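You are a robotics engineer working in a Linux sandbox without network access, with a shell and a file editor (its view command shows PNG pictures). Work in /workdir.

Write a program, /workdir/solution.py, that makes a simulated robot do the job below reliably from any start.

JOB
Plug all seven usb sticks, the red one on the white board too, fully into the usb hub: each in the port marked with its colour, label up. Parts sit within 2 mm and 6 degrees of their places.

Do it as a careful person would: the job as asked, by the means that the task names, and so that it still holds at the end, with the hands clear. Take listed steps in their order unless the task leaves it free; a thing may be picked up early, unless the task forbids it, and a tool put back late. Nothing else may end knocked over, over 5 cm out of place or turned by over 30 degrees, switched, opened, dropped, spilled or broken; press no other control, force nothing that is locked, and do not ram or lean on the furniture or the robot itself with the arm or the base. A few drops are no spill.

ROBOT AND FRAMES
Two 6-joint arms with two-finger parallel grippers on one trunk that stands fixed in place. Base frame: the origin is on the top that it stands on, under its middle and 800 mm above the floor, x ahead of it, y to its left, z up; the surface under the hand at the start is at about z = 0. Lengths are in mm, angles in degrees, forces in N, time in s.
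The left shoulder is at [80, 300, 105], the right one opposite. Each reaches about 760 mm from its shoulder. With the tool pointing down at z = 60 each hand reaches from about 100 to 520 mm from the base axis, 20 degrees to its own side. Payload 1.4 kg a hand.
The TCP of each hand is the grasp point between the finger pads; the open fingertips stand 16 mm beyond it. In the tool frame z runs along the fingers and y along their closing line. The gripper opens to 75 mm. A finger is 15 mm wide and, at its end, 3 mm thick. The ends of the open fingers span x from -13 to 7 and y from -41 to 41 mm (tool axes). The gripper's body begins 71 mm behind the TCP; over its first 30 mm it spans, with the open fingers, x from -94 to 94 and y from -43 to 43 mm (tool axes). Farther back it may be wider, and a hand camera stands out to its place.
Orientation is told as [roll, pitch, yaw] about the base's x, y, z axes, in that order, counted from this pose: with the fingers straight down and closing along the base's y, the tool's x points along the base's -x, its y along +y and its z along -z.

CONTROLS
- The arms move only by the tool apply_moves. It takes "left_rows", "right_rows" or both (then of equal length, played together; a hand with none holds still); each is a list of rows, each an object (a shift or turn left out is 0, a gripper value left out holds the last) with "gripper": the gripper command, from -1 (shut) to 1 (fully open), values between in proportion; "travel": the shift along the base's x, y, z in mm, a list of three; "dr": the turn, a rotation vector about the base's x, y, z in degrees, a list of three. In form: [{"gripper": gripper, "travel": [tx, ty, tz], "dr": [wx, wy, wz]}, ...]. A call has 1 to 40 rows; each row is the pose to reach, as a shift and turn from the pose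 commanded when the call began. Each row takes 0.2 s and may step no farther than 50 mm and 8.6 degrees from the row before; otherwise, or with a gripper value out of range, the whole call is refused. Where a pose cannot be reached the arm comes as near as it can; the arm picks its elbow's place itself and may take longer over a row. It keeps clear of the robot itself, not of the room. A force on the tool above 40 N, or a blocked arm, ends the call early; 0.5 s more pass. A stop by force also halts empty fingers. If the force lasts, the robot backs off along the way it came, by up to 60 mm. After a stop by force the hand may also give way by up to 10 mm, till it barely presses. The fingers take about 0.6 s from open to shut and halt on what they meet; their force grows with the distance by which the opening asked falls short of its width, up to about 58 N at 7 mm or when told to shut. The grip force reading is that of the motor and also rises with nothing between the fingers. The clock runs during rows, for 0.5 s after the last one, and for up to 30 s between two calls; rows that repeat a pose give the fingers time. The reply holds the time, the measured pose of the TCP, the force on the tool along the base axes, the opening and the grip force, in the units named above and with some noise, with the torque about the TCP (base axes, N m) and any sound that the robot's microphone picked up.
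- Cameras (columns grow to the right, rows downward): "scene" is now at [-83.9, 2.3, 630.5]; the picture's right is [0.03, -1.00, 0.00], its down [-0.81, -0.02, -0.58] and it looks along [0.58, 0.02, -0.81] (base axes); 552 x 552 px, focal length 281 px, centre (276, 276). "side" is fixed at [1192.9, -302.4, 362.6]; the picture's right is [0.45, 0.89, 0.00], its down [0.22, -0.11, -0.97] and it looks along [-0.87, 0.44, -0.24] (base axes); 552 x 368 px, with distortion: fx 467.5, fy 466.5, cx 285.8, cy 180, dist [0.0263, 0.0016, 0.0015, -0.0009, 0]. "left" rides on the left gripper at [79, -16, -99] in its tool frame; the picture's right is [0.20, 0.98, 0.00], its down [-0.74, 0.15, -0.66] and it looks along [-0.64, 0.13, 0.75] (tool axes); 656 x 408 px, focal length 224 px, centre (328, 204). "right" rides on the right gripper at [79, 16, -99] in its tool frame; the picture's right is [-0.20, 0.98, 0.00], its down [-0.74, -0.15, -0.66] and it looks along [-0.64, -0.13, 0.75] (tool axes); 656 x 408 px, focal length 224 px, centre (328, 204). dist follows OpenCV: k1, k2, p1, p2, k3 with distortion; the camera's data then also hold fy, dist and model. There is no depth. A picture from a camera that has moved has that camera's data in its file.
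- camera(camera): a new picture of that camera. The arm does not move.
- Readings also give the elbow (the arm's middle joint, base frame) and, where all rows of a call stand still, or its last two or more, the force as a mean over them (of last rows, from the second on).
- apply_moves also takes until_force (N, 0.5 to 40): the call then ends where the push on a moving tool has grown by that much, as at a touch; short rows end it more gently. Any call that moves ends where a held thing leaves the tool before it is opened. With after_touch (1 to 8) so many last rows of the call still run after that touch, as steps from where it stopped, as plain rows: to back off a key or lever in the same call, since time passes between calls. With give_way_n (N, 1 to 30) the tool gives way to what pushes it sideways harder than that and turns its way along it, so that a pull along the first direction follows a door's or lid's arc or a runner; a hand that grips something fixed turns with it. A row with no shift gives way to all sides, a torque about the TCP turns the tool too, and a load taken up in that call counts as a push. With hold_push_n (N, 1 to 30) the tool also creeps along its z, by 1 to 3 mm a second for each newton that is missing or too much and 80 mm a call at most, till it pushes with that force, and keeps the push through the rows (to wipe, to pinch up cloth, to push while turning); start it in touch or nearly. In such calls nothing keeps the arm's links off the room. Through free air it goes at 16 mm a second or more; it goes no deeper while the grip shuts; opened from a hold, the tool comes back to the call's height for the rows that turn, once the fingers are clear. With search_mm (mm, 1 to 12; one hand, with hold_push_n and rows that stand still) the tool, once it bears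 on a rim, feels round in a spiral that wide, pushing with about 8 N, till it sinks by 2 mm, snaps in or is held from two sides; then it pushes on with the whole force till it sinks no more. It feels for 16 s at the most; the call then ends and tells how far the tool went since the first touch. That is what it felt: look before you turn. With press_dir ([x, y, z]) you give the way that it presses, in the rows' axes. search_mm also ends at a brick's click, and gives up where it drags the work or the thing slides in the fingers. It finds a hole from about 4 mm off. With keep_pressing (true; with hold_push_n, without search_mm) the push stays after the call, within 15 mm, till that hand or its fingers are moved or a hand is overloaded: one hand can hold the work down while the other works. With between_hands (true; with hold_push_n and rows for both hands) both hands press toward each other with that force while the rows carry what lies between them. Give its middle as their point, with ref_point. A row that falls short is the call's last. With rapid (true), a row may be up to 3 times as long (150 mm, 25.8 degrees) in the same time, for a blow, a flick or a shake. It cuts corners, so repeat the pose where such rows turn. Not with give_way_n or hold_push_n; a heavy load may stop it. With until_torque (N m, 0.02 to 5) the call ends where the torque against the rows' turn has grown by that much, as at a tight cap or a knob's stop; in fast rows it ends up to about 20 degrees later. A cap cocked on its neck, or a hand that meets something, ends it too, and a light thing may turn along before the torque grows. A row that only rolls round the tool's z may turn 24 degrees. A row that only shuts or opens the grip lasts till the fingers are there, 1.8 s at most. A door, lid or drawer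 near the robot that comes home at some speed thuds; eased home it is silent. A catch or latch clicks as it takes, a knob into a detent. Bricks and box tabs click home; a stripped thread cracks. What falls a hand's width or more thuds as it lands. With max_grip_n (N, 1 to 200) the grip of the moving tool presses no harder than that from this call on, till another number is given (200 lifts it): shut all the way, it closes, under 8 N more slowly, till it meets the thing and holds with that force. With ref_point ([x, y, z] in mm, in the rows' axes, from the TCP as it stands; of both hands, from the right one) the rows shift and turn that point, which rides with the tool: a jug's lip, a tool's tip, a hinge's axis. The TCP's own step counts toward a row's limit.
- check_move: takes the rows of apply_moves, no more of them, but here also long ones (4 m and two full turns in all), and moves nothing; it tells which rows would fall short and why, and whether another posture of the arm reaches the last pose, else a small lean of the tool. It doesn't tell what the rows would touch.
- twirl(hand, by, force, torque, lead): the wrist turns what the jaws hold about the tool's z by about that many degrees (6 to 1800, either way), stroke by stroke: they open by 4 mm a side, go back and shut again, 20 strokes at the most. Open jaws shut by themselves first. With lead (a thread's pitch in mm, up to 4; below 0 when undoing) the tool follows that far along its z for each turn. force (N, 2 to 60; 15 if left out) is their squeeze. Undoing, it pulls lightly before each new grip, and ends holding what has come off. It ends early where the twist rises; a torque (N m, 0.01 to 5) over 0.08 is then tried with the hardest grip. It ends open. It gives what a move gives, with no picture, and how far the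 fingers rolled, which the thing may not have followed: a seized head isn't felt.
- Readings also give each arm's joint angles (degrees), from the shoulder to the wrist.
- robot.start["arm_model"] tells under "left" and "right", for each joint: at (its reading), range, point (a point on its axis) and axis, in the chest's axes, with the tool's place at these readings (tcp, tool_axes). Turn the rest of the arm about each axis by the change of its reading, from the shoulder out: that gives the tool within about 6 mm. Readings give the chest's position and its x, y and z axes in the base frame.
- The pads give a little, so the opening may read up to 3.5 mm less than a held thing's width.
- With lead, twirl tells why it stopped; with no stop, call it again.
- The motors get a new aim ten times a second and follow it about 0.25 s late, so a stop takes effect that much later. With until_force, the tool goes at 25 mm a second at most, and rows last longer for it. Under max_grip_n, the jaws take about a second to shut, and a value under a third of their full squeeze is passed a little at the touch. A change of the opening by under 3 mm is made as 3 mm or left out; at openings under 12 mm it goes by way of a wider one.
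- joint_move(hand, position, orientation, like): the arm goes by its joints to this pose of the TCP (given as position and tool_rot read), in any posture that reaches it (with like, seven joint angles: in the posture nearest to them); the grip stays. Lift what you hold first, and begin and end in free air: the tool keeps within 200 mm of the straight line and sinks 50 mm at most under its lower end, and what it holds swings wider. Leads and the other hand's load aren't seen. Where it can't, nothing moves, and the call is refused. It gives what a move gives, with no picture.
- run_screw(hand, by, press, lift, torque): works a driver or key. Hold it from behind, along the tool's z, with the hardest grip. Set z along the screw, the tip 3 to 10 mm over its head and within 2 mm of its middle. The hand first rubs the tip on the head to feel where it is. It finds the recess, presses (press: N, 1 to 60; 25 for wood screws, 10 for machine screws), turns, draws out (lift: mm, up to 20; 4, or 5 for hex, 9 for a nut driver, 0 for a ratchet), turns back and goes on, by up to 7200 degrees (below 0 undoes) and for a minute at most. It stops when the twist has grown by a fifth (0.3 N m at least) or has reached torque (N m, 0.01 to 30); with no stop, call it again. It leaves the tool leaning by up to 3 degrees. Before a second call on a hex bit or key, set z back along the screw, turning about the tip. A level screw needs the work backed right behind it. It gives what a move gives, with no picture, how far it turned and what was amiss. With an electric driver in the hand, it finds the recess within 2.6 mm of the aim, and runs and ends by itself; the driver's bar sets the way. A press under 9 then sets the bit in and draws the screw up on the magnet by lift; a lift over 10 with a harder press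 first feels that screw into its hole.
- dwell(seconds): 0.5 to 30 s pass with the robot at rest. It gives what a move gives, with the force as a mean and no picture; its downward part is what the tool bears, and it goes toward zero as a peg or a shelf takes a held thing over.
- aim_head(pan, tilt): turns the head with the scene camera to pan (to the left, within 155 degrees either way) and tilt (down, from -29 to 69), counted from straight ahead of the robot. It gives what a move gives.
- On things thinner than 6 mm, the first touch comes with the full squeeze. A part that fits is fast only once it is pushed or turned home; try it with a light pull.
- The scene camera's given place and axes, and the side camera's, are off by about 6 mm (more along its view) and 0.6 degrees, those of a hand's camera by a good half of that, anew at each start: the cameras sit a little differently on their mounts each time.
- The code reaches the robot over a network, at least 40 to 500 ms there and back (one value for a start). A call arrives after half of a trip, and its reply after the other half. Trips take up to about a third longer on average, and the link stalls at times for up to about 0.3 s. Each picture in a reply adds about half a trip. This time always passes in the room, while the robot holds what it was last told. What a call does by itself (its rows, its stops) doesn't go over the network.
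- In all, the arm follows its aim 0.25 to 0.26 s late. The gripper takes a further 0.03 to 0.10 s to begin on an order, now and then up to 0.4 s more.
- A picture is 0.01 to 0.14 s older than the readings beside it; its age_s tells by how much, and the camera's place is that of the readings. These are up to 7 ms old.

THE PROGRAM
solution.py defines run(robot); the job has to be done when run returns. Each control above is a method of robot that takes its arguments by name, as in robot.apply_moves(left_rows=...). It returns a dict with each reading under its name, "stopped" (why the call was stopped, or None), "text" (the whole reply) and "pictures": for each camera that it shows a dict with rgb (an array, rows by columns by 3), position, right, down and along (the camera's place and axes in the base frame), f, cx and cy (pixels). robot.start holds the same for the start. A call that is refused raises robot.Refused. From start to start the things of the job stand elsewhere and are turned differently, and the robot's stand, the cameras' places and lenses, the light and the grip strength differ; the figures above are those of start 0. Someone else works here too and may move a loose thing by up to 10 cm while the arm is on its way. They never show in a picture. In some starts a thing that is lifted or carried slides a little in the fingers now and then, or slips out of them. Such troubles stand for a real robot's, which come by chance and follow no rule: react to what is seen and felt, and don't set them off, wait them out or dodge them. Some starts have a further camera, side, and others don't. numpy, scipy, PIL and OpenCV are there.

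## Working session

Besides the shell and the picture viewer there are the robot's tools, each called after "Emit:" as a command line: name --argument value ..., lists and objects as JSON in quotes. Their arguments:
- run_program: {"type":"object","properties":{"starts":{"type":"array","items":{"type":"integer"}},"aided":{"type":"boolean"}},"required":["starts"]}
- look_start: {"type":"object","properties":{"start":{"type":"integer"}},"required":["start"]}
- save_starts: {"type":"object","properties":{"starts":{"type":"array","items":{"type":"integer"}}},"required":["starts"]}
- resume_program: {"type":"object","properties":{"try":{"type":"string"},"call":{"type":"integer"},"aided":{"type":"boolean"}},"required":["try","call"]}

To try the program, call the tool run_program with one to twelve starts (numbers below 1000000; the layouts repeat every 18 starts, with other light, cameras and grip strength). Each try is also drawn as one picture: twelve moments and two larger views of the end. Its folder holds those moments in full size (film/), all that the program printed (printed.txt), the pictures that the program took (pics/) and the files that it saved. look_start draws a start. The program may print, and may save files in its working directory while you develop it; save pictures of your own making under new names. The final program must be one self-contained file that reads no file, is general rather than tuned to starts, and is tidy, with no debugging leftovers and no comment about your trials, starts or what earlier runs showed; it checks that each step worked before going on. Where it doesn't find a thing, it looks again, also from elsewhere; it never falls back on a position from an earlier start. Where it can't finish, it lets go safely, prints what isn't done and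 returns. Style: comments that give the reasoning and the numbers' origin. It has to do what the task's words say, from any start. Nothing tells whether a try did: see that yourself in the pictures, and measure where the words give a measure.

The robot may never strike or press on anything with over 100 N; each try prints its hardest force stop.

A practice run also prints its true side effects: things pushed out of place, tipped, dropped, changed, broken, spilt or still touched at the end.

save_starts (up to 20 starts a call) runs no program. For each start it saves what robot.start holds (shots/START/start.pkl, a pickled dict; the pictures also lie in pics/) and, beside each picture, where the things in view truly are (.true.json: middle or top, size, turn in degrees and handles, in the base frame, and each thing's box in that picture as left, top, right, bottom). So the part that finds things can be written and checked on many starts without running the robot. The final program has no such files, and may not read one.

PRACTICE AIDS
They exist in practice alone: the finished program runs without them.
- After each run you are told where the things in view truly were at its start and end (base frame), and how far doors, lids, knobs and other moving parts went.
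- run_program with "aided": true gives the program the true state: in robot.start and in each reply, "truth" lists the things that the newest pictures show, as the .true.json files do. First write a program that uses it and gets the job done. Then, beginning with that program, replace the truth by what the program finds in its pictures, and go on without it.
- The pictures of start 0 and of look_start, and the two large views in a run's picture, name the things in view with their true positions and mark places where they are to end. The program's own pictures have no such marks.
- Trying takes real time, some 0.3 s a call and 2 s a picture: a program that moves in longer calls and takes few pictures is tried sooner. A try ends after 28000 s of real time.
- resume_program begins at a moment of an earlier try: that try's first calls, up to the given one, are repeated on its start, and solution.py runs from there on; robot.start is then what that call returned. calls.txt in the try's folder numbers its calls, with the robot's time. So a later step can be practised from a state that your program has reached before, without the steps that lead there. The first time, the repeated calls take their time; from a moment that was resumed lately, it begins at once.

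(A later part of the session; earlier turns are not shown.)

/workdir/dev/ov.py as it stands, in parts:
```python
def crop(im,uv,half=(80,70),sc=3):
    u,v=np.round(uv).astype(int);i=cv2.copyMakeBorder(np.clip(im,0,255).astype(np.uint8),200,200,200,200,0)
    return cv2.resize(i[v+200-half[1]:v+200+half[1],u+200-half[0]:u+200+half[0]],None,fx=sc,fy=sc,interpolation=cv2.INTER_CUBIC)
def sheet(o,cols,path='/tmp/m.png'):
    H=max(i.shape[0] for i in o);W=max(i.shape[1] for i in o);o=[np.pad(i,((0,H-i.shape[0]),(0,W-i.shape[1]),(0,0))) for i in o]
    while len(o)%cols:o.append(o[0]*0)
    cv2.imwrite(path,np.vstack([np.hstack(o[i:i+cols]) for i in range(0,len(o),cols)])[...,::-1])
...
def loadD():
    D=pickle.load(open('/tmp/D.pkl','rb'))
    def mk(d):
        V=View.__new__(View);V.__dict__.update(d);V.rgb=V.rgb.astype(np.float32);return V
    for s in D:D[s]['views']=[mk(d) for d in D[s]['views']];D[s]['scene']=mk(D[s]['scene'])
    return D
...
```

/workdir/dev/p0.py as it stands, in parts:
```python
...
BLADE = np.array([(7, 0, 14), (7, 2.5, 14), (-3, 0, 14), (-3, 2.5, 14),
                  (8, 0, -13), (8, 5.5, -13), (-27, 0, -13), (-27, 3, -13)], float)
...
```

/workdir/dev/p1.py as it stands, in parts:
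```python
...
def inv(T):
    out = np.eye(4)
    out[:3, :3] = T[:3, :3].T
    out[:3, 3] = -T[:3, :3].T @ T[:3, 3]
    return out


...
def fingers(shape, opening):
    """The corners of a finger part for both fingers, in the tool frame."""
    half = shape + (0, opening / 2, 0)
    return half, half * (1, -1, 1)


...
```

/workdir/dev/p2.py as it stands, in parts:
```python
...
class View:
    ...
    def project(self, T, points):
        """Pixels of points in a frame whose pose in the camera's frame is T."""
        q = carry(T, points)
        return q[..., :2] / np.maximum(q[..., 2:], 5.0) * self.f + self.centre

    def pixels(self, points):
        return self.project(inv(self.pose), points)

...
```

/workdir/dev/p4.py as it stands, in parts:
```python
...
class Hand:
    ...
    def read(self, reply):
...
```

```bash
cd /workdir/dev; cat p3.py p4.py
```

```text
# ---------------------------------------------------------------------------- the sticks

def stick_corners(margin=0.0):
    return np.array([(x, y, z) for x in (-BODY_LENGTH - margin, PLUG_LENGTH + margin)
                     for y in (-BODY_HALF_WIDTH - margin, BODY_HALF_WIDTH + margin)
                     for z in (-BODY_HALF_HEIGHT, BODY_HALF_HEIGHT)])


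class StickDrawing:
    """How much of each pixel the parts of a stick cover, for its pose T in the camera's frame."""

    def __init__(self, T, rays, colour, blur):
        self.level = on_plane(T, rays, 2, 0)
        self.rise = on_plane(T, rays, 2, 1) - self.level
        self.blur = blur
        top, low = BODY_HALF_HEIGHT, PLUG_HALF_HEIGHT
        self.top_edge = self.body_edge(top) + 0.5
        upper = np.minimum(self.body_edge(top - 0.5), self.body_edge(low))
        whole = np.minimum(upper, np.minimum(self.body_edge(-0.6), self.body_edge(0.5 - top)))
        self.plug_top_edge = self.plug_edge(low)
        plug = np.minimum(self.plug_top_edge, self.plug_edge(-low))
        self.outline = np.minimum(whole, plug)
        # The body's upper half hides the plug, and the plug hides the body's lower half.
        upper, plug = cover(upper, blur), cover(plug, blur)
        self.plug = plug * (1 - upper)
        self.plug_in_sight = 1 - upper
        self.body = upper + (cover(whole, blur) - upper) * (1 - plug)
        self.ground = 1 - self.body - self.plug
        self.x, self.y = self.at(top)
        self.label = cover(rounded_box(self.x + 16.8, self.y, 13.35, 6.8, 1.2), blur)
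        self.text_edge = rounded_box(self.x + 16.8, self.y, 9.7, 3.0, 1.0)

    def at(self, z):
        return np.moveaxis((self.level + self.rise * z)[..., :2], -1, 0)

    def body_edge(self, z):
        x, y = self.at(z)
        half = BODY_LENGTH / 2
        return rounded_box(x + half, y, half, BODY_HALF_WIDTH, np.where(x < -half, 7.2, 2.8))

    def plug_edge(self, z):
        x, y = self.at(z)
        return rounded_box(x - PLUG_LENGTH / 2, y, PLUG_LENGTH / 2, PLUG_HALF_WIDTH, 0.3)

    def hole(self):
        return cover(np.hypot(self.x + 39.0, self.y - 3.05) - 1.16, self.blur)

    def rough_layers(self):
        """Body, label, text, plug and ground, with light that changes across the ground."""
        return np.stack([self.body, self.label, cover(self.text_edge, self.blur), self.plug, self.ground,
                         self.ground * (self.x - STICK_MIDDLE) / 30, self.ground * self.y / 15], -1)

    def fine_layers(self):
        """Top, label, lanyard hole, the plug's parts, and the shaded sides and ground."""
        top = cover(self.top_edge, self.blur)
        sides = self.body - top
        x, y = self.at(PLUG_HALF_HEIGHT)
        windows = cover(rounded_box(x - 7.37, np.abs(y) - 3.0, 0.76, 0.93, 0.3), self.blur)
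        u, v = (self.x - STICK_MIDDLE) / 30, self.y / 15
        shadow = np.exp(-np.maximum(self.outline, 0) / 2)
        return np.stack([top, self.label, self.hole(), self.plug, windows * self.plug_in_sight,
                         cover(self.plug_top_edge, self.blur) * self.plug_in_sight, top * u,
                         sides, sides * u, sides * v,
                         *(self.ground * k for k in (1, u, v, u * u, u * v, v * v, shadow))], -1)

    def painted(self, colour):
        """The stick in its usual colours on a table that is 0.85 as bright as a label."""
        tint = np.array(TINT[colour])
        paint = np.array([tint, 1 - tint, np.full(3, -0.3), np.full(3, 0.65), np.full(3, 0.85)])
        shade = 0.5 * self.hole() + 0.15 * self.ground * np.exp(-np.maximum(self.outline, 0) / 3)
        return (self.rough_layers()[..., :5] @ paint * (1 - shade[..., None])).astype(np.float32)


def match_stick(view, T, colour, radius):
    """The best correlation of a drawn stick within radius pixels of T, and the pose there."""
    box = view.box_round(view.project(T, stick_corners(5)))
    if box is None:
        return 0.0, T
    drawing = StickDrawing(T, view.rays(box), colour, 1.0)
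    padded = cv2.copyMakeBorder(view.rgb, *[radius] * 4, cv2.BORDER_REPLICATE)
    mask = ((drawing.outline < 5) & (cut(view.hidden, box) == 0)).astype(np.float32)
    if mask.sum() < 30:
        return 0.0, T
    scores = cv2.matchTemplate(cut(padded, np.array(box) + (0, 0, 2 * radius, 2 * radius)),
                               drawing.painted(colour), cv2.TM_CCOEFF_NORMED, mask=mask)
    _, score, _, at = cv2.minMaxLoc(np.nan_to_num(scores, posinf=0, neginf=0))
    return score, frame((*((np.array(at) - radius) / view.f * T[2, 3]), 0)) @ T


def fit_stick(view, T, colour, spread, stages=(3.0, 2.0, 1.0, 1.0)):
    """Fits a stick whose pose T is good to a few pixels, first in blurred pictures.

    Returns the pose in the camera's frame, its information matrix, the misfit and the
    layers' colours, or None if too little of the stick is in sight.
    """
    prior = T
    for stage in stages:
        box = view.box_round(view.project(T, stick_corners(6)))
        if box is None:
            return None
        rays, blur = view.rays(box), stage * BLUR
        drawing = StickDrawing(T, rays, colour, blur)
        mask = drawing.outline < 3 + stage
        if stage > 1:
            image = cv2.GaussianBlur(view.rgb, (0, 0), np.sqrt(blur ** 2 - BLUR ** 2))
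            layers, limits = StickDrawing.rough_layers, np.minimum(spread, (99, 99, 99, 0.5, 0.5, 99))
        else:
            image, layers, limits = view.rgb, StickDrawing.fine_layers, spread
            mask &= drawing.text_edge > 1.8
        seen = mask & (cut(view.hidden, box) == 0)
        if seen.sum() < max(60, 0.5 * mask.sum()):
            return None
        patch = (cut(image, box)[seen], lambda P: layers(StickDrawing(P, rays, colour, blur))[seen])
        T, information, [(paint, misfit)] = match_layers([patch], T, limits, prior, 4)
    return T, information, misfit, paint


# ---------------------------------------------------------------------------- the arms

# What is unknown about an arm, as mean and spread: six joint offsets (degrees), the camera's
# shift (mm) and turn on its mount, and how far shoulder, elbow and wrist bend (degrees per N m).
ERROR_MEAN = np.r_[np.zeros(12), 0.05, 0.4, 1.2]
ERROR_SPREAD = np.r_[np.full(6, 2.0), np.full(3, 3.0), np.full(3, 0.35), 0.1, 0.2, 0.4]
# Friction leaves each joint this many degrees short of its aim.
DEADBAND = np.array([0.17, 0.3, 0.3, 0.4, 0.2, 0.2])


class Hand:
    """One arm. All poses are true ones: readings are corrected by the arm's error model."""

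    def __init__(self, robot, side):
        self.robot, self.side = robot, side
        self.chain = Chain(robot.start["arm_model"][side], np.array(robot.start["chest position"]))
        self.errors = ERROR_MEAN.copy()
        self.read(robot.start)
        self.command = self.reading
        self.mount = inv(self.reading) @ camera_pose(robot.start["pictures"][side])

    def read(self, reply):
        self.reading = tool_frame(reply[self.side + "_position"], *reply[self.side + "_tool_rot"])
        # The pose reading is steadier than the joints' own.
        joints = np.array(reply[self.side + "_joint angles"])[self.chain.used]
        self.q = self.chain.solve(self.reading, joints)
        if self.q is None:
            self.q = joints
        self.force = np.array(reply[self.side + "_force"])
        self.opening = reply[self.side + "_grip_width"]

    def bend(self, torques, errors):
        return errors[:6] + torques * np.r_[0, errors[12:15], errors[14], 0]

    def true_pose(self, q, errors=None, torques=None):
        errors = self.errors if errors is None else errors
        torques = self.chain.weight_torques(q) if torques is None else torques
        return self.chain.forward(q + self.bend(torques, errors))[0]

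    @property
    def pose(self):
        return self.true_pose(self.q)

    def camera_in_tool(self, errors=None):
        return self.mount @ nudge((self.errors if errors is None else errors)[6:12])

    def joints_for(self, T):
        """The joint readings at which the tool truly is at T, or None."""
        true = self.chain.solve(T)
        if true is None:
            return None
        q = true
        for _ in range(2):
            q = true - self.bend(self.chain.weight_torques(q), self.errors)
        return q

    def look(self):
        view = View(self.robot.camera(camera=self.side)["pictures"][self.side], self.pose @ self.camera_in_tool())
        for part in (*fingers(BLADE, self.opening), *fingers(SHANK, self.opening)):
            view.hide(inv(self.camera_in_tool()), part, 2)
        # The gripper's body fills the picture behind the fingers' roots.
        view.hide(inv(self.camera_in_tool()), [(x, y, -62) for x in (10, -94) for y in (-50, 50)], 3)
        return view

    def send(self, aims, gripper=None, **options):
        """Plays commanded poses as rows; returns why the call was stopped, or None."""
        rows = []
        for aim in aims:
            step = gap(aim, self.command)
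            rows.append({"travel": step[:3].tolist(), "dr": step[3:].tolist()})
            if gripper is not None:
                rows[-1]["gripper"] = gripper
        reply = self.robot.apply_moves(**{self.side + "_rows": rows}, **options)
        self.read(reply)
        self.command = self.reading if reply["stopped"] else aims[-1]
        return reply["stopped"]

    def play(self, path, step=40.0, turn=7.5, **options):
        """Follows commanded poses in rows of at most step mm and turn degrees."""
        aims, last = [], self.command
        for T in path:
            d = gap(T, last)
            n = max(1, int(np.ceil(max(np.linalg.norm(d[:3]) / step, np.linalg.norm(d[3:]) / turn))))
            aims += [moved(last, d * k / n) for k in range(1, n + 1)]
            last = T
        # A call's turn stays under half a circle, so that its rotation vectors are plain.
        size = min(40, int(170 / turn))
        for first in range(0, len(aims), size):
            stopped = self.send(aims[first:first + size], **options)
            if stopped:
                return stopped
        return None

    def go(self, *poses, **options):
        """Goes through true poses in straight lines."""
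        return self.play([self.chain.forward(self.joints_for(T))[0] for T in poses], **options)

    def swing(self, T, **options):
        """Goes to T by the joints, which leads round the arm's foot, and never dips on the way."""
        q = self.joints_for(T)
        end = self.chain.forward(q)[0]
        count = int(max(np.abs(q - self.q).max() / 6, np.linalg.norm(end[:3, 3] - self.reading[:3, 3]) / 35)) + 1
        path = []
        for s in np.arange(1, count + 1) / count:
            P = self.chain.forward(self.q + s * (q - self.q))[0]
            path.append(raised(P, max(0.0, (1 - s) * self.reading[2, 3] + s * end[2, 3] - P[2, 3])))
        return self.play(path, step=48, turn=8.4, **options)

    def settle(self, T, tolerance=0.4, tries=6):
        """Works the joints through their friction till the tool is at T."""
        goal = self.joints_for(T)
        for _ in range(tries):
            miss = gap(T, self.pose)
            if np.linalg.norm(miss[:3]) < tolerance and np.linalg.norm(miss[3:]) < tolerance:
                return True
            aim = self.chain.solve(self.command, self.q)
            want, lead = goal - self.q, aim - self.q
            # A joint only moves once its aim leads it by the deadband.
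            short = np.maximum(0.8 * DEADBAND - lead * np.sign(want), 0) * np.sign(want) * (np.abs(want) > 0.04)
            if self.play([self.chain.forward(aim + want + short)[0]]):
                return False
        return False

    def grip(self, opening, **options):
        return self.send([self.command], gripper=float(np.clip(opening / 37.5 - 1, -1, 1)), **options)


class HubSurvey:
    """The hub's pose and both arms' errors, fitted together to all sightings of the hub."""

    def __init__(self, hands, pose, order):
        self.hands, self.order, self.marks = hands, order, hub_marks(order)
        self.place = np.r_[pose[:2, 3], heading(pose)]
        # The scene camera's own error is about 10 mm and a degree on the table.
        self.mean = np.r_[ERROR_MEAN, ERROR_MEAN, self.place]
        self.spread = np.r_[ERROR_SPREAD, ERROR_SPREAD, 10, 10, 1.5]
        self.sightings = []

    @property
    def pose(self):
        return frame((*self.place[:2], 0), yaw=self.place[2])

    def port(self, colour):
        return frame((0, port_y(colour, self.order), PORT_Z))

    def sight(self, hand, view, radius):
        """Fits the hub in a hand's picture and learns from it; returns its pose in the camera's frame."""
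        # An arm's first guess can be a whole port off, so the neighbouring places compete.
        first = all(sighting[0] != self.hands.index(hand) for sighting in self.sightings)
        shifts = np.arange(-2, 3) * 0.7 * PORT_PITCH if first else [0]
        fits = [fit_hub(view, inv(view.pose) @ self.pose @ frame((0, y, 0)), self.marks, radius) for y in shifts]
        print([f and round(f[2],2) for f in fits])  # DEV
        if not any(fits):
            return None
        T, information, _ = max(filter(None, fits), key=lambda fit: fit[2])
        # The error model itself is good to about 0.5 mm and 0.1 degrees.
        scatter = np.linalg.inv(information + 1e-3 * np.eye(6)) + np.diag(np.repeat((0.5, 0.1), 3) ** 2)
        self.sightings.append((self.hands.index(hand), hand.q, hand.chain.weight_torques(hand.q), T,
                               np.linalg.cholesky(np.linalg.inv(scatter)).T))
        self.adjust()
        return T

    def adjust(self):
        size = len(ERROR_MEAN)
        x = np.r_[self.hands[0].errors, self.hands[1].errors, self.place]

        def miss(x, k, q, torques, T, weight):
            hand, errors = self.hands[k], x[k * size:(k + 1) * size]
            camera = hand.true_pose(q, errors, torques) @ hand.camera_in_tool(errors)
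            return weight @ offset(inv(camera @ T) @ frame((*x[-3:-1], 0), yaw=x[-1]))

        for _ in range(2):
            normal, pull = np.diag(self.spread ** -2.0), (self.mean - x) / self.spread ** 2
            for sighting in self.sightings:
                rest = miss(x, *sighting)
                J = np.zeros((6, len(x)))
                for i in (*range(sighting[0] * size, (sighting[0] + 1) * size), -3, -2, -1):
                    J[:, i] = (miss(x + 0.01 * np.eye(len(x))[i], *sighting) - rest) / 0.01
                trust = 1.0 if sighting is self.sightings[-1] else 1 / (1 + rest @ rest / 40)
                normal += trust * J.T @ J
                pull -= trust * J.T @ rest
            x = x + np.linalg.solve(normal, pull)
        self.hands[0].errors, self.hands[1].errors, self.place = x[:size], x[size:-3], x[-3:]
        self.sd = np.sqrt(np.diag(np.linalg.inv(normal)))  # DEV
        self.rests = [np.linalg.solve(s[4], miss(x, *s)) for s in self.sightings]  # DEV
```

```bash
cd /workdir/dev; cat rec.py ecal.py e6.py e8.py e9.py lib.py ov.py mk.sh; cat /tmp/t5.py; ls /tmp/*.pkl; ls ../runs
```

```text
class Recorder:
    """dev only: logs every call"""
    def __init__(self, robot):
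        self._r = robot; self.start = robot.start; self.Refused = robot.Refused; self.log = [('start', {}, robot.start)]; self.tag = ''; self.last = robot.start; self.notes = []
    def __getattr__(self, name):
        f = getattr(self._r, name)
        def call(**k):
            o = f(**k); self.log.append((name + ':' + self.tag, k, o))
            if 'left_position' in o: self.last = o
            return o
        return call
    def save(self):
        import pickle; pickle.dump(self.log, open('log.pkl', 'wb')); pickle.dump(self.notes, open('notes.pkl', 'wb'))
np.set_printoptions(suppress=True, linewidth=190)
def rpy(T): return Rotation.from_matrix(T[:3, :3]).as_euler('xyz', degrees=True)
def show(T): return np.r_[T[:3, 3], rpy(T)].round(2)
def showt(T): return show(T @ frame(pitch=180))

def calibrate(robot):
    hands=[Hand(robot,s) for s in('left','right')]
    p=robot.start['pictures']['scene']
    hub=HubSurvey(hands,*find_hub(View(p,camera_pose(p))))
    robot.tag='cal'
    for hand in hands:
        s=1 if hand.side=='left' else -1
        home=hand.pose
        y0=np.clip(s*(s*hand.chain.foot[1]-210)-hub.place[1],-130,130)
        for k,(x,dy,z,r,p,yw) in enumerate(((-20,0,110,0,-10,0),(-20,0,85,0,-25,-35),(-10,-20,85,0,-20,30),(-10,0,85,-20,0,0),(-10,0,85,20,-5,-10),(-25,0,80,0,-30,0))):
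            T=hub.pose@tool_frame((x,y0+s*dy,z),s*r,p,s*yw)
            q=hand.joints_for(T)
            if hand.chain.slack(q)<3:print('skip',k,q);continue
            st=hand.swing(T);t=time.time()
            V=hand.look();ok=hub.sight(hand,V,50 if k==0 else 20)
            if ok is None or st:print(hand.side,k,st,ok is not None,gap(hand.command,hand.reading).round(1),hub.place.round(1),round(time.time()-t,1))
        print(hand.errors.round(2))
        hand.swing(raised(hand.pose,40));hand.swing(home)
    print(hub.place.round(1),np.std(hub.rests,0).round(2))
    return hands,hub
import time

def grip_pose(x=-28,pitch=-15,roll=0,z=None):
    G=tool_frame((0,0,0),0,pitch,0);G=frame(roll=roll)@G
    if z is None:
        low=min(carry(G,f)[:,2].min() for f in fingers(BLADE,20));G[2,3]=-BODY_HALF_HEIGHT+.7-low
    else: G[:3,3]=(0,0,z)-carry(G,TIP)
    G[0,3]+=x-carry(G,TIP)[0]
    return G
def see_stick(hand,S,colour,radius=20,V=None,spread=(8,8,6,.7,.7,6)):
    V=V or hand.look();M=frame((STICK_MIDDLE,0,0))
    sc,T=max((match_stick(V,inv(V.pose)@S@M@frame(yaw=y)@inv(M),colour,radius) for y in((-12,0,12) if radius>8 else (0,))),key=lambda r:r[0])
    r=fit_stick(V,T,colour,np.array(spread))
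    print('   see',colour,round(sc,2),round(r[2],2),show(V.pose@r[0]),'sd',np.sqrt(np.diag(np.linalg.inv(r[1]))).round(2))
    return V.pose@r[0]
def level(S):
    m=carry(S,(STICK_MIDDLE,0,0));m[2]=4.25 if m[2]<25 else 50.25;return frame(m,yaw=heading(S))@frame((-STICK_MIDDLE,0,0))
def pick(hand,S,colour,G):
    hand.swing(raised(S@G,100));hand.grip(40);hand.go(raised(S@G,35))
    hand.look();o=hand.robot.log[-1][2]
    if 'truth' in o:
        t=min([x for x in o['truth'] if x['name']=='usb stick'],key=lambda x:np.linalg.norm(np.array(x['centre'])-carry(S,(STICK_MIDDLE,0,0)))+10*abs(wrap(x['yaw']+180-heading(S))))
        S=frame(t['centre'],yaw=t['yaw']+180)@frame((-STICK_MIDDLE,0,0));hand.go(raised(S@G,35));print('   truth',show(S))
    S=level(see_stick(hand,S,colour))
    hand.go(raised(S@G,14));S=level(see_stick(hand,S,colour,5))
    hand.go(S@G,step=8);print('   at',gap(S@G,hand.pose).round(1),hand.force)
    hand.grip(0);print('   shut',hand.opening,hand.robot.last[hand.side+'_grasp_force'],hand.force,gap(S@G,hand.pose).round(1))
    hand.go(raised(S@G,30),step=15);print('   up',hand.opening)
    held=inv(hand.pose)@see_stick(hand,hand.pose@inv(G),colour,6,spread=(4,4,4,3,4,3));print('   held',offset(G@held).round(2))
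    return held
def both(hand,hub,held,colour,port):
    V=hand.look();T=inv(hand.camera_in_tool())@held
    sc,T=match_stick(V,T,colour,4);r=fit_stick(V,T,colour,np.array((2,2,2,3,3,3)),(2,1,1));T=r[0]
    V.hide(T,stick_corners(1),2)
    f=fit_hub(V,inv(V.pose)@hub.pose,hub.marks,14)
    if f is None:print('no hub');return held,None
    P=f[0]@hub.port(port);rel=inv(P)@T@frame((PLUG_LENGTH,0,0))
    h2=hand.camera_in_tool()@T
    print('   both',round(r[2],2),'tip',show(rel),'slip',offset(inv(held)@h2).round(1),'hubshift',gap(V.pose@P,hub.pose@hub.port(port)).round(1))
    return h2,V.pose@P
GIVE=1/np.array([1.4,1.4,1.4,.3,.3,.3])
FLEX=np.array([.03,.03,.03,.2,.2,.2])
def aim(hand,T,force=0,P=None,shake=0):
    q=hand.joints_for(T)
    if force:
        _,pts,axes=hand.chain.forward(q)
        tau=(axes*np.cross(P[:3,3]-pts,force*P[:3,0])).sum(1)/1000
        q=q+tau*(GIVE+FLEX)
    return hand.chain.forward(q+shake*DEADBAND)[0]
WIG=(3,-2.2,1.6,-1.1,.6,0)
def run(robot):
    robot=Recorder(robot)
    def sounds():return [l for l in robot.last['text'].split('\n') if not l.startswith(('left','right','chest','head','t:'))]
    try:
        hands,hub=calibrate(robot);R,L=hands
        for col,port,S,roll in(('blue','blue',(169,-187,-55),0),('green','yellow',(270,-193,118),45)):
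            robot.tag='pick'
            S=frame((*S[:2],4),yaw=S[2])@frame((-STICK_MIDDLE,0,0));G=grip_pose(-33,-5,z=-1)
            held=pick(L,S,col,G)
            robot.tag='app'
            P=hub.pose@hub.port(port)
            at=lambda d,y=0,z=0:P@frame((d-PLUG_LENGTH,y,z))@inv(held)
            tip=lambda:show(inv(P)@L.pose@held@frame((PLUG_LENGTH,0,0)))
            def enter():
                nonlocal held,P
                L.send([aim(L,at(-4),shake=w) for w in WIG])
                held,P=both(L,hub,held,col,port)
                c=np.zeros(2)
                for i in range(3):
                    L.send([aim(L,at(-2.5,*c),shake=w) for w in WIG]);t=tip();print('  hover',t)
                    if np.abs(t[1:3]).max()<.5:break
                    c-=t[1:3]*.8
                L.send([aim(L,at(d,*c),f,P,(-1)**k) for k,(d,f) in enumerate([(-2,0),(-1,0),(0,0),(1,0),(1.5,.5),(2,1),(2.5,1.5),(3,2),(3,2.5),(3,3),(3,3),(3,3)])]+[aim(L,at(3,*c),3,P)]*2)
                print('  entered',tip(),L.force);both(L,hub,held,col,port)
                return c
            L.go(raised(L.pose,60));L.swing(raised(at(-20),60));L.go(at(-15),at(-5),step=15)
            c=enter()
            if roll:
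                robot.tag='regrip'
                L.send([aim(L,at(4,*c),f,P,w) for f,w in((2,1),(1,-1),(1,1),(1,-1),(1,.5),(1,0))]);print('  unloaded',tip(),L.force)
                L.grip(32);both(L,hub,held,col,port)
                S=P@frame((4-PLUG_LENGTH,0,0))
                Gs=[frame(roll=r)@grip_pose(-33,0,z=-3-3*r/roll) for r in np.linspace(0,roll,7)]
                L.go(*[S@g for g in Gs]);L.send([aim(L,S@Gs[-1],shake=w) for w in WIG]);print('  rolled',gap(S@Gs[-1],L.pose).round(1))
                held=inv(L.pose)@S;both(L,hub,held,col,port)
                L.grip(0);print('  shut',L.opening,L.force,gap(S@Gs[-1],L.pose).round(1));held,P=both(L,hub,held,col,port)
                L.send([aim(L,at(d),shake=(-1)**k) for k,d in enumerate(np.linspace(4,-16,10))]);print('  out',tip(),L.opening);held,P=both(L,hub,held,col,port)
                robot.dwell(seconds=20);held,P=both(L,hub,held,col,port)
                c=enter()
            robot.tag='push';d=4
            for f in(5,8,11,14,17,20,23,26):
                st=L.send([aim(L,at(d,*c),f-k,P,w) for k,w in((2,1),(1,-1),(0,1),(0,-1),(0,0),(0,0))]);t=tip();d=t[0]-.3*f
                print('push',f,st,t,L.force,robot.last['right_moment'],sounds());both(L,hub,held,col,port)
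                robot.notes.append((f,L.chain.solve(L.command,L.q)-L.q,L.q))
                if st:break
            L.send([aim(L,at(d,*c),k,P,(-1)**i) for i,k in enumerate(np.linspace(f,0,12))]+[aim(L,at(d,*c))]);print('unloaded',tip(),L.force);both(L,hub,held,col,port)
            L.grip(32);print(tip());L.go(L.pose@frame((0,0,-15)));both(L,hub,inv(L.pose)@P,col,port);L.go(raised(L.pose,70))
    finally:
        robot.save()
GIVE=1/np.array([1.4,1.4,1.4,.3,.3,.3])
FLEX=np.array([.03,.03,.03,.2,.2,.2])
def aim(hand,T,force=0,P=None,shake=0):
    q=hand.joints_for(T)
    if force:
        _,pts,axes=hand.chain.forward(q)
        tau=(axes*np.cross(P[:3,3]-pts,force*P[:3,0])).sum(1)/1000
        q=q+tau*(GIVE+FLEX)
    return hand.chain.forward(q+shake*DEADBAND)[0]
WIG=(3,-2.2,1.6,-1.1,.6,0)

def truth(robot,near):
    o=robot.log[-1][2]
    t=[x for x in o.get('truth',[]) if 'usb stick' in str(x.get('name',x))]
    return min(t,key=lambda x:np.linalg.norm(np.array(x['centre'])-near)) if t else None

def run(robot):
    robot=Recorder(robot)
    def sounds():return [l for l in robot.last['text'].split('\n') if not l.startswith(('left','right','chest','head','t:','stops'))]
    try:
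        hands,hub=calibrate(robot);R,L=hands
        for col,port,S,roll in(('green','blue',(270,-193,118),0),('orange','yellow',(402,-118,74),-45)):
            robot.tag='pick'
            S=frame((*S[:2],4),yaw=S[2])@frame((-STICK_MIDDLE,0,0));G=grip_pose(-33,-8,z=-1.5)
            held=pick(L,S,col,G)
            if L.opening>22 or L.opening<15:return
            P=hub.pose@hub.port(port)
            at=lambda d,y=0,z=0:P@frame((d-PLUG_LENGTH,y,z))@inv(held)
            tip=lambda:show(inv(P)@L.pose@held@frame((PLUG_LENGTH,0,0)))
            def tr():
                t=truth(robot,(L.pose@held)[:3,3]);return t and (t['centre'],t['yaw'],t['tilt'])
            def B():
                nonlocal held,P
                held,P2=both(L,hub,held,col,port);print('      truth',tr());return P2
            if roll:
                robot.tag='top'
                S=hub.pose@frame((0,-70,HUB_SIZE[2]+4.2),yaw=45)@frame((27,0,0))
                L.go(raised(L.pose,70));L.swing(raised(S@inv(held),25));L.go(raised(S@inv(held),4),step=10)
                L.send([aim(L,S@inv(held),shake=w) for w in WIG]);print('  set',gap(S@inv(held),L.pose).round(1),L.force)
                L.grip(30);L.go(raised(L.pose,20),step=10);S=level(see_stick(L,S,col,6))
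                for roll,x,z in((-25,-34,-5),(-35,-34,-6.5),(-40,-34,-7.5),(-45,-34,-8),(-50,-34,-8)):
                    G=frame(roll=roll)@grip_pose(x,-8,z=z)
                    L.go(S@G@frame((0,0,-25)));S=level(see_stick(L,S,col,10));L.go(S@G@frame((0,0,-6)),step=8)
                    L.send([aim(L,S@G,shake=w) for w in WIG]);held=inv(G);L.look();print('  rolled',roll,gap(S@G,L.pose).round(1),L.force,tr())
                    for f in(5,15,200):
                        L.grip(0,max_grip_n=f);L.look();print('  shut',f,L.opening,robot.last['right_grasp_force'],L.force,gap(S@G,L.pose).round(1),tr())
                    L.go(raised(S@G,15),step=10);robot.dwell(seconds=10);L.look();print('  lifted',L.opening,tr())
                    L.go(raised(S@G,1),step=8);L.grip(30);L.go(S@G@frame((0,0,-25)));L.look();print('  left',tr())
                    if tr()[0][2]<40:return
                return
            robot.tag='app'
            L.go(raised(L.pose,30 if roll else 60));L.swing(raised(at(-20),60));L.go(at(-15),at(-5),step=15)
            L.send([aim(L,at(-4),shake=w) for w in WIG])
            P=B()
            for c in((0,0),(2,0),(-2,0),(0,2),(0,-2),(2.5,2),(-2.5,-2),(2.5,-2),(-2.5,2)):
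                L.send([aim(L,at(d,*c),shake=(-1)**k) for k,d in enumerate(np.linspace(min(tip()[0],3),-7,6))]);L.send([aim(L,at(-3,*c),shake=w) for w in WIG]);a=tip()
                rows=[aim(L,at(d,*c),f,P,(-1)**k) for k,(d,f) in enumerate([(-2,0),(-1,0),(0,0),(1,0),(2,.7),(2,1.5),(2,2)])]
                for k in range(31):
                    r=min(1,(k+4)/16);rows.append(aim(L,at(2,c[0]+5*r*np.sin(k*np.pi/3),c[1]+3.5*np.sin(k*np.pi/15)),2,P,.7*(-1)**k))
                L.send(rows+[aim(L,at(2,*c),2,P)]*2);print('  sweep',c,a[:3],tip(),L.force)
            L.send([aim(L,at(d),shake=(-1)**k) for k,d in enumerate(np.linspace(3,-7,6))]);L.send([aim(L,at(-3),shake=w) for w in WIG]);c=(0,0)
            rows=[aim(L,at(d,*c),f,P,(-1)**k) for k,(d,f) in enumerate([(-2,0),(-1,0),(0,0),(1,0),(2,.7),(2,1.5),(2,2)])]
            for k in range(31):
                r=min(1,(k+4)/16);rows.append(aim(L,at(2,c[0]+5*r*np.sin(k*np.pi/3),c[1]+3.5*np.sin(k*np.pi/15)),2,P,.7*(-1)**k))
            L.send(rows+[aim(L,at(2,*c),2,P)]*2);B()
            robot.tag='push';d=4
            for f in(5,8,11,14,17,20,23,26,30):
                st=L.send([aim(L,at(d,*c),f-k,P,w) for k,w in((2,1),(1,-1),(0,1),(0,-1),(0,0),(0,0))]);t=tip();d=t[0]-.25*f
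                print('push',f,st,t,L.force,sounds());B()
                if st:break
            L.send([aim(L,at(d,*c),k,P,(-1)**i) for i,k in enumerate(np.linspace(f,0,12))]+[aim(L,at(d,*c))]);print('unloaded',tip(),L.force);B()
            L.grip(30);print(tip());L.go(L.pose@frame((8,0,-15)));L.go(raised(L.pose,70));L.look();print(tr())
    finally:
        robot.save()
def run(robot):
    robot=Recorder(robot)
    try:
        sticks=[x for x in robot.start['truth'] if x['name']=='usb stick']
        hands,hub=calibrate(robot)
        for hand in hands:
            s=1 if hand.side=='left' else -1;home=hand.pose
            robot.tag='survey'
            for k,(b,r,yw) in enumerate(((10,400,20),(-20,300,-10),(-60,300,-50),(-40,260,-130),(0,260,-100))):
                T=tool_frame((*(hand.chain.foot+r*np.array([np.cos(np.radians(b)),s*np.sin(np.radians(b))])),140),0,-3,s*yw)
                if hand.chain.slack(hand.joints_for(T))<1:print('skip',k,hand.joints_for(T));continue
                hand.swing(T,gripper=(1,.2,-.5,-.9,1)[k]);hand.grip((75,45,19,4,75)[k]);hand.look()
                e=gap(hand.command,hand.reading)
                if np.abs(e).max()>6:print(hand.side,k,e.round(0))
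            hand.swing(home)
        for k,t in enumerate(sticks):
            S=frame(t['centre'],yaw=t['yaw']+180)@frame((-STICK_MIDDLE,0,0));best=[]
            for hand in hands:
                Gs=[grip_pose(-28,-12,z=0),frame(yaw=180)@grip_pose(16,-12,z=0)] if t['centre'][0]<530 else [frame((STICK_MIDDLE,0,0),yaw=y)@tool_frame((0,0,10),0,p,0) for y in(90,-90) for p in(-30,-40)]
                for G in Gs:
                    sl=min(hand.chain.slack(hand.joints_for(raised(S@G,h))) for h in(18,70,110))
                    best.append((min(sl,15)-abs(t['centre'][1]-hand.chain.foot[1])/1000,hand,G))
            sl,hand,G=max(best,key=lambda b:b[0])
            if sl<0:print('unreachable',t);continue
            robot.tag='hover%d'%k
            if hand.pose[2,3]<100:hand.go(raised(hand.pose,100-hand.pose[2,3]))
            hand.swing(raised(S@G,110),gripper=0.1 if t['centre'][0]<530 else 1);hand.go(raised(S@G,70));hand.look();hand.go(raised(S@G,18));hand.look();e=gap(raised(S@G,18),hand.pose);hand.go(raised(S@G,110))
            if np.abs(e).max()>5:print('short',t['centre'],e.round(0))
    finally:
        robot.save()
import os;os.environ.setdefault('OPENBLAS_NUM_THREADS','1')
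import pickle,sys,json,glob,time
for _p in sorted(glob.glob('/workdir/dev/p[0-9].py')):exec(compile(open(_p).read(),_p,'exec'))
np.set_printoptions(suppress=True,linewidth=190)
def rpy(T):return Rotation.from_matrix(T[:3,:3]).as_euler('xyz',degrees=True)
def show(T):return np.r_[T[:3,3],rpy(T)].round(2)
exec(open('/workdir/dev/ov.py').read())
def crop(im,uv,half=(80,70),sc=3):
    u,v=np.round(uv).astype(int);i=cv2.copyMakeBorder(np.clip(im,0,255).astype(np.uint8),200,200,200,200,0)
    return cv2.resize(i[v+200-half[1]:v+200+half[1],u+200-half[0]:u+200+half[0]],None,fx=sc,fy=sc,interpolation=cv2.INTER_CUBIC)
def sheet(o,cols,path='/tmp/m.png'):
    H=max(i.shape[0] for i in o);W=max(i.shape[1] for i in o);o=[np.pad(i,((0,H-i.shape[0]),(0,W-i.shape[1]),(0,0))) for i in o]
    while len(o)%cols:o.append(o[0]*0)
    cv2.imwrite(path,np.vstack([np.hstack(o[i:i+cols]) for i in range(0,len(o),cols)])[...,::-1])
class Replay:
    """stands in for the robot when going through a log"""
    def __init__(s,L):s.start=L[0][2];s.pic=None
    def camera(s,camera):return s.pic
def views(run,tags=None):
    if '_' not in run:run+='_*'
    """yields (tag,hand,view) for every hand picture, with the calibration redone"""
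    L=pickle.load(open(glob.glob(f'/workdir/runs/{run}/log.pkl')[0],'rb'));rb=Replay(L);hands=[Hand(rb,s) for s in('left','right')]
    p=rb.start['pictures']['scene'];hub=HubSurvey(hands,*find_hub(View(p,camera_pose(p))));out=[];n0={}
    for n,k,o in L[1:]:
        if 'left_position' in o:
            for h in hands:h.read(o)
        if n.startswith('camera') and k['camera']!='scene':
            h=hands[k['camera']=='right'];rb.pic=o;V=h.look();V.tool=h.pose;V.opening=h.opening;V.cam=h.camera_in_tool();V.q=h.q;V.side=h.side
            if n.endswith(':cal'):hub.sight(h,V,20 if h.side in n0 else 35);n0[h.side]=1
            else:out.append((n[7:],V))
    return out,hub,hands
def loadD():
    D=pickle.load(open('/tmp/D.pkl','rb'))
    def mk(d):
        V=View.__new__(View);V.__dict__.update(d);V.rgb=V.rgb.astype(np.float32);return V
    for s in D:D[s]['views']=[mk(d) for d in D[s]['views']];D[s]['scene']=mk(D[s]['scene'])
    return D
def tpose(t):return frame(t['centre'],yaw=t['yaw']+180)@frame((-STICK_MIDDLE,0,0))
#!/bin/sh
# usage: mk.sh experiment.py
cd /workdir; cat dev/p[0-4].py dev/rec.py dev/ecal.py "$1" > solution.py; python3 -c "import solution"
exec(open('/workdir/dev/lib.py').read())
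D={}
for s in(20,29,41,50,67,76):
    o,hub,hands=views(f'016_start{s}');print(s,hub.place.round(1),np.std(hub.rests,0).round(2),[h.errors[6:9].round(1) for h in hands])
    L=pickle.load(open(f'/workdir/runs/016_start{s}/log.pkl','rb'))
    tr=[x for x in L[0][2]['truth'] if x['name']=='usb stick']
    ts=[o_['truth'] for n,k,o_ in L[1:] if n.startswith('camera') and not n.endswith(':cal')]
    for (t,V),x in zip(o,ts):V.rgb=V.rgb.astype(np.uint8);V.tag=t;V.truth=[y for y in x if y['name']=='usb stick']
    p=L[0][2]['pictures']['scene']
    D[s]=dict(views=[V.__dict__ for t,V in o],hub=hub.pose,truth=tr,scene=View(p,camera_pose(p)).__dict__)
pickle.dump(D,open('/tmp/D.pkl','wb'))
/tmp/D.pkl
/tmp/cams0.pkl
/tmp/cams1.pkl
/tmp/v7.pkl
002_start0
003_start0
004_start0
005_start0
006_start0
007_start0
008_start0
009_start0
010_start0
011_start0
012_start0
013_start0
014_start0
015_start0
016_start20
016_start29
016_start41
016_start50
016_start67
016_start76
```

View /workdir/start0/pics/000_scene.png

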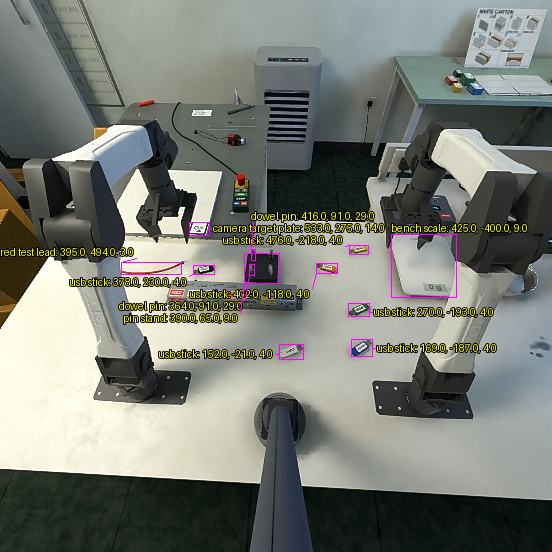

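```bash
cd /workdir; python3 - <<'E'
import json,glob
for s in range(18):
    seen={}
    for f in sorted(glob.glob(f'shots/{s}/pics/*.true.json')+glob.glob(f'shots/{s}/*.true.json')):
        d=json.load(open(f))
        d=d if isinstance(d,list) else d.get('things',d)
        for t in d:
            c=t.get('centre') or t.get('top')
            seen[(t['name'],tuple(c))]=t
    print(s,' '.join('(%d,%d,%d)'%(t['centre'][0],t['centre'][1],(t['yaw']+360)%360-180) + ('T' if abs(t.get('tilt',0))>5 else '') for (n,c),t in seen.items() if n=='usb stick'))
    if s in(0,1,4,11):print('     ',[(n,c,t.get('size')) for (n,c),t in seen.items() if n!='usb stick'])
E
ls shots/0 shots/0/pics; nproc; free -m
```

```text
0 (679,355,91) (152,-21,-66) (270,-193,118) (402,-118,74) (378,230,108) (476,-218,109) (169,-187,-55)
      [('crimp pin', (404.0, 294.0, 3.0), [16.0, 8.0, 6.0]), ('bench scale', (425.0, -400.0, 9.0), [170.0, 220.0, 18.0]), ('camera target plate', (533.0, 275.0, 14.0), [54.0, 54.0, 2.0]), ('bench scale tare button', (339.0, -455.0, 19.0), None), ('copier power key', (590.0, -366.0, 46.0), None), ('dowel pin', (416.0, 91.0, 29.0), [10.0, 10.0, 50.0]), ('dowel pin', (364.0, 91.0, 29.0), [10.0, 10.0, 50.0]), ('red test lead', (395.0, 494.0, 3.0), None), ('pin stand', (390.0, 65.0, 9.0), [90.0, 90.0, 18.0])]
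1 (605,405,89) (387,324,-89) (257,-89,-100) (313,-28,-111) (277,-186,3) (411,19,0) (367,-160,-96)
      [('camera target plate', (456.0, 332.0, 14.0), [54.0, 54.0, 2.0]), ('bench scale', (375.0, -350.0, 9.0), [170.0, 220.0, 18.0]), ('crimp pin', (354.0, 344.0, 3.0), [16.0, 8.0, 6.0]), ('copier power key', (540.0, -316.0, 46.0), None), ('copier copy key', (540.0, -360.0, 46.0), None), ('dowel pin', (366.0, 141.0, 29.0), [10.0, 10.0, 50.0]), ('bench scale tare button', (289.0, -405.0, 19.0), None), ('dowel pin', (314.0, 141.0, 29.0), [10.0, 10.0, 50.0]), ('pin stand', (340.0, 115.0, 9.0), [90.0, 90.0, 18.0])]
2 (621,393,91) (317,23,170) (81,-123,-107) (159,-11,-65) (137,-240,-10) (420,-91,-60) (424,24,5)
3 (668,342,84) (316,-120,44) (455,-117,132) (386,-219,-159) (461,-26,109) (176,-145,141) (449,-251,-106)
4 (635,259,95) (436,-41,40) (356,-204,22) (318,-125,22) (291,-269,-2) (206,-278,15) (432,-312,80)
      [('crimp pin', (354.0, 194.0, 3.0), [16.0, 8.0, 6.0]), ('red test lead', (345.0, 394.0, 3.0), None), ('camera target plate', (495.0, 169.0, 14.0), [54.0, 54.0, 2.0]), ('bench scale', (375.0, -500.0, 9.0), [170.0, 220.0, 18.0]), ('white plastic board', (622.0, 314.0, 6.0), [328.0, 331.0, 13.0]), ('dowel pin', (366.0, -61.0, 29.0), [10.0, 10.0, 50.0]), ('dowel pin', (314.0, -61.0, 29.0), [10.0, 10.0, 50.0]), ('copier copy key', (540.0, -510.0, 46.0), None), ('pin stand', (340.0, -35.0, 9.0), [90.0, 90.0, 18.0])]
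5 (605,336,87) (329,208,104) (84,-63,-50) (406,-80,95) (435,145,-5) (119,-163,126) (336,-198,-38)
6 (625,352,101) (390,-28,-136) (98,-105,-90) (330,-122,58) (417,-168,22) (347,-207,-73) (168,-11,-65)
7 (657,352,92) (429,-154,-29) (436,-249,83) (140,-51,-13) (282,-271,102) (404,-35,160) (378,167,75)
8 (605,352,93) (343,-131,97) (185,-241,-115) (330,-242,-22) (413,-107,-123) (228,-154,52) (427,-36,163)
9 (671,261,88) (374,-325,41) (475,-131,87) (154,-137,138) (347,-150,67) (405,-203,-75) (166,-224,-133)
10 (684,312,92) (192,-146,-5) (454,-291,-165) (394,185,-42) (473,-217,50) (403,-159,-142) (492,-99,-50)
11 (569,303,99) (265,-77,-158) (185,-237,-114) (370,-109,-95) (278,125,-171) (380,-308,166) (102,-119,36)
      [('camera target plate', (436.0, 204.0, 14.0), [54.0, 54.0, 2.0]), ('crimp pin', (304.0, 244.0, 3.0), [16.0, 8.0, 6.0]), ('white plastic board', (553.0, 358.0, 6.0), [328.0, 331.0, 13.0]), ('bench scale', (325.0, -450.0, 9.0), [170.0, 220.0, 18.0]), ('copier copy key', (490.0, -460.0, 46.0), None), ('red test lead', (295.0, 444.0, 3.0), None), ('copier check key', (490.0, -500.0, 46.0), None), ('pendant reverse key', (540.0, 117.0, 26.0), None), ('stick copier', (530.0, -480.0, 23.0), [180.0, 124.0, 46.0])]
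12 (594,366,88) (429,-169,78) (346,-155,-86) (119,-18,177) (283,-319,-17) (221,-242,117) (349,-242,-87)
13 (550,373,94) (338,163,3) (380,-285,-28) (336,-161,56) (102,-62,-90) (309,-80,-112) (71,-163,-22)
14 (647,389,89) (181,-177,-137) (433,-155,82) (171,-86,-110) (386,258,-155) (430,-12,161) (322,-92,57)
15 (649,385,87) (351,-196,91) (120,28,-89) (417,-30,-2) (176,-165,125) (478,-50,-98) (412,-174,3)
16 (623,301,100) (246,-249,-135) (371,-104,-88) (364,183,88) (334,-197,-136) (162,-304,109) (400,-290,-83)
17 (630,318,87) (327,139,-123) (119,-78,48) (146,-344,116) (219,-209,60) (364,-225,-81) (362,-111,-168)
shots/0:
pics
start.pkl

shots/0/pics:
000_left.json
000_left.png
000_left.true.json
000_right.json
000_right.png
000_right.true.json
000_scene.json
000_scene.png
000_scene.true.json
000_side.json
000_side.png
000_side.true.json
2
               total        used        free      shared  buff/cache   available
Mem:            3984         341        3310          13         555        3643
Swap:              0           0           0
```

```bash
cd /workdir
cat > /tmp/a1.py <<'E'
exec(open('/workdir/dev/lib.py').read())
D=loadD()
o=[]
for s in D:
    vs=[V for V in D[s]['views'] if V.tag=='hover1']
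    if not vs:continue
    V=vs[-1];t=min(V.truth,key=lambda t:np.linalg.norm(np.array(t['centre'])-V.tool[:3,3]))
    o.append(crop(V.rgb,V.pixels(np.array(t['centre'],float)),(60,60),4))
sheet(o,3)
E
python3 /tmp/a1.py
```

```text
(no output)
```

View /tmp/m.png

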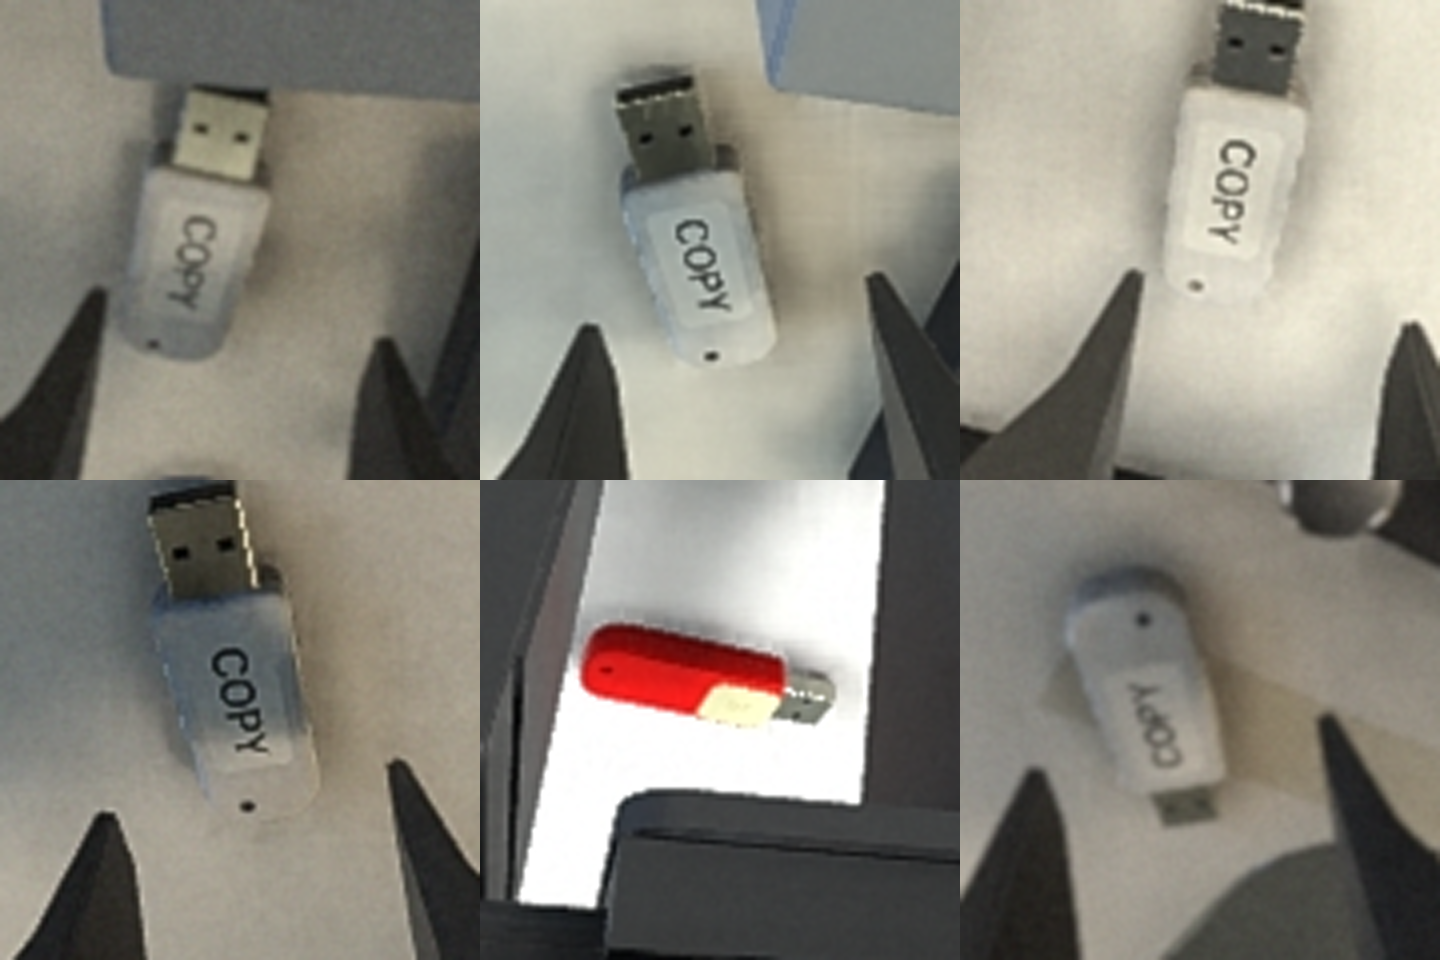

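```bash
cd /workdir; cat > /tmp/a2.py <<'E'
exec(open('/workdir/dev/lib.py').read())
D=loadD()
o=[]
for s in (20,29,50):
    vs=[V for V in D[s]['views'] if V.tag=='survey']
    for V in vs[:1]+vs[5:6]:
        for k,f in enumerate(fingers(BLADE,V.opening)):
            uv=V.project(inv(V.cam),f);c=np.round(uv[:4].mean(0)+(0,8))
            im=crop(V.rgb,c,(20,22),8)
            for p in uv:cv2.circle(im,tuple(np.round((p-c+(20,22)+.5)*8).astype(int)),3,(255,0,0),-1)
            o.append(im)
sheet(o,4)
E
python3 /tmp/a2.py
```

```text
(no output)
```

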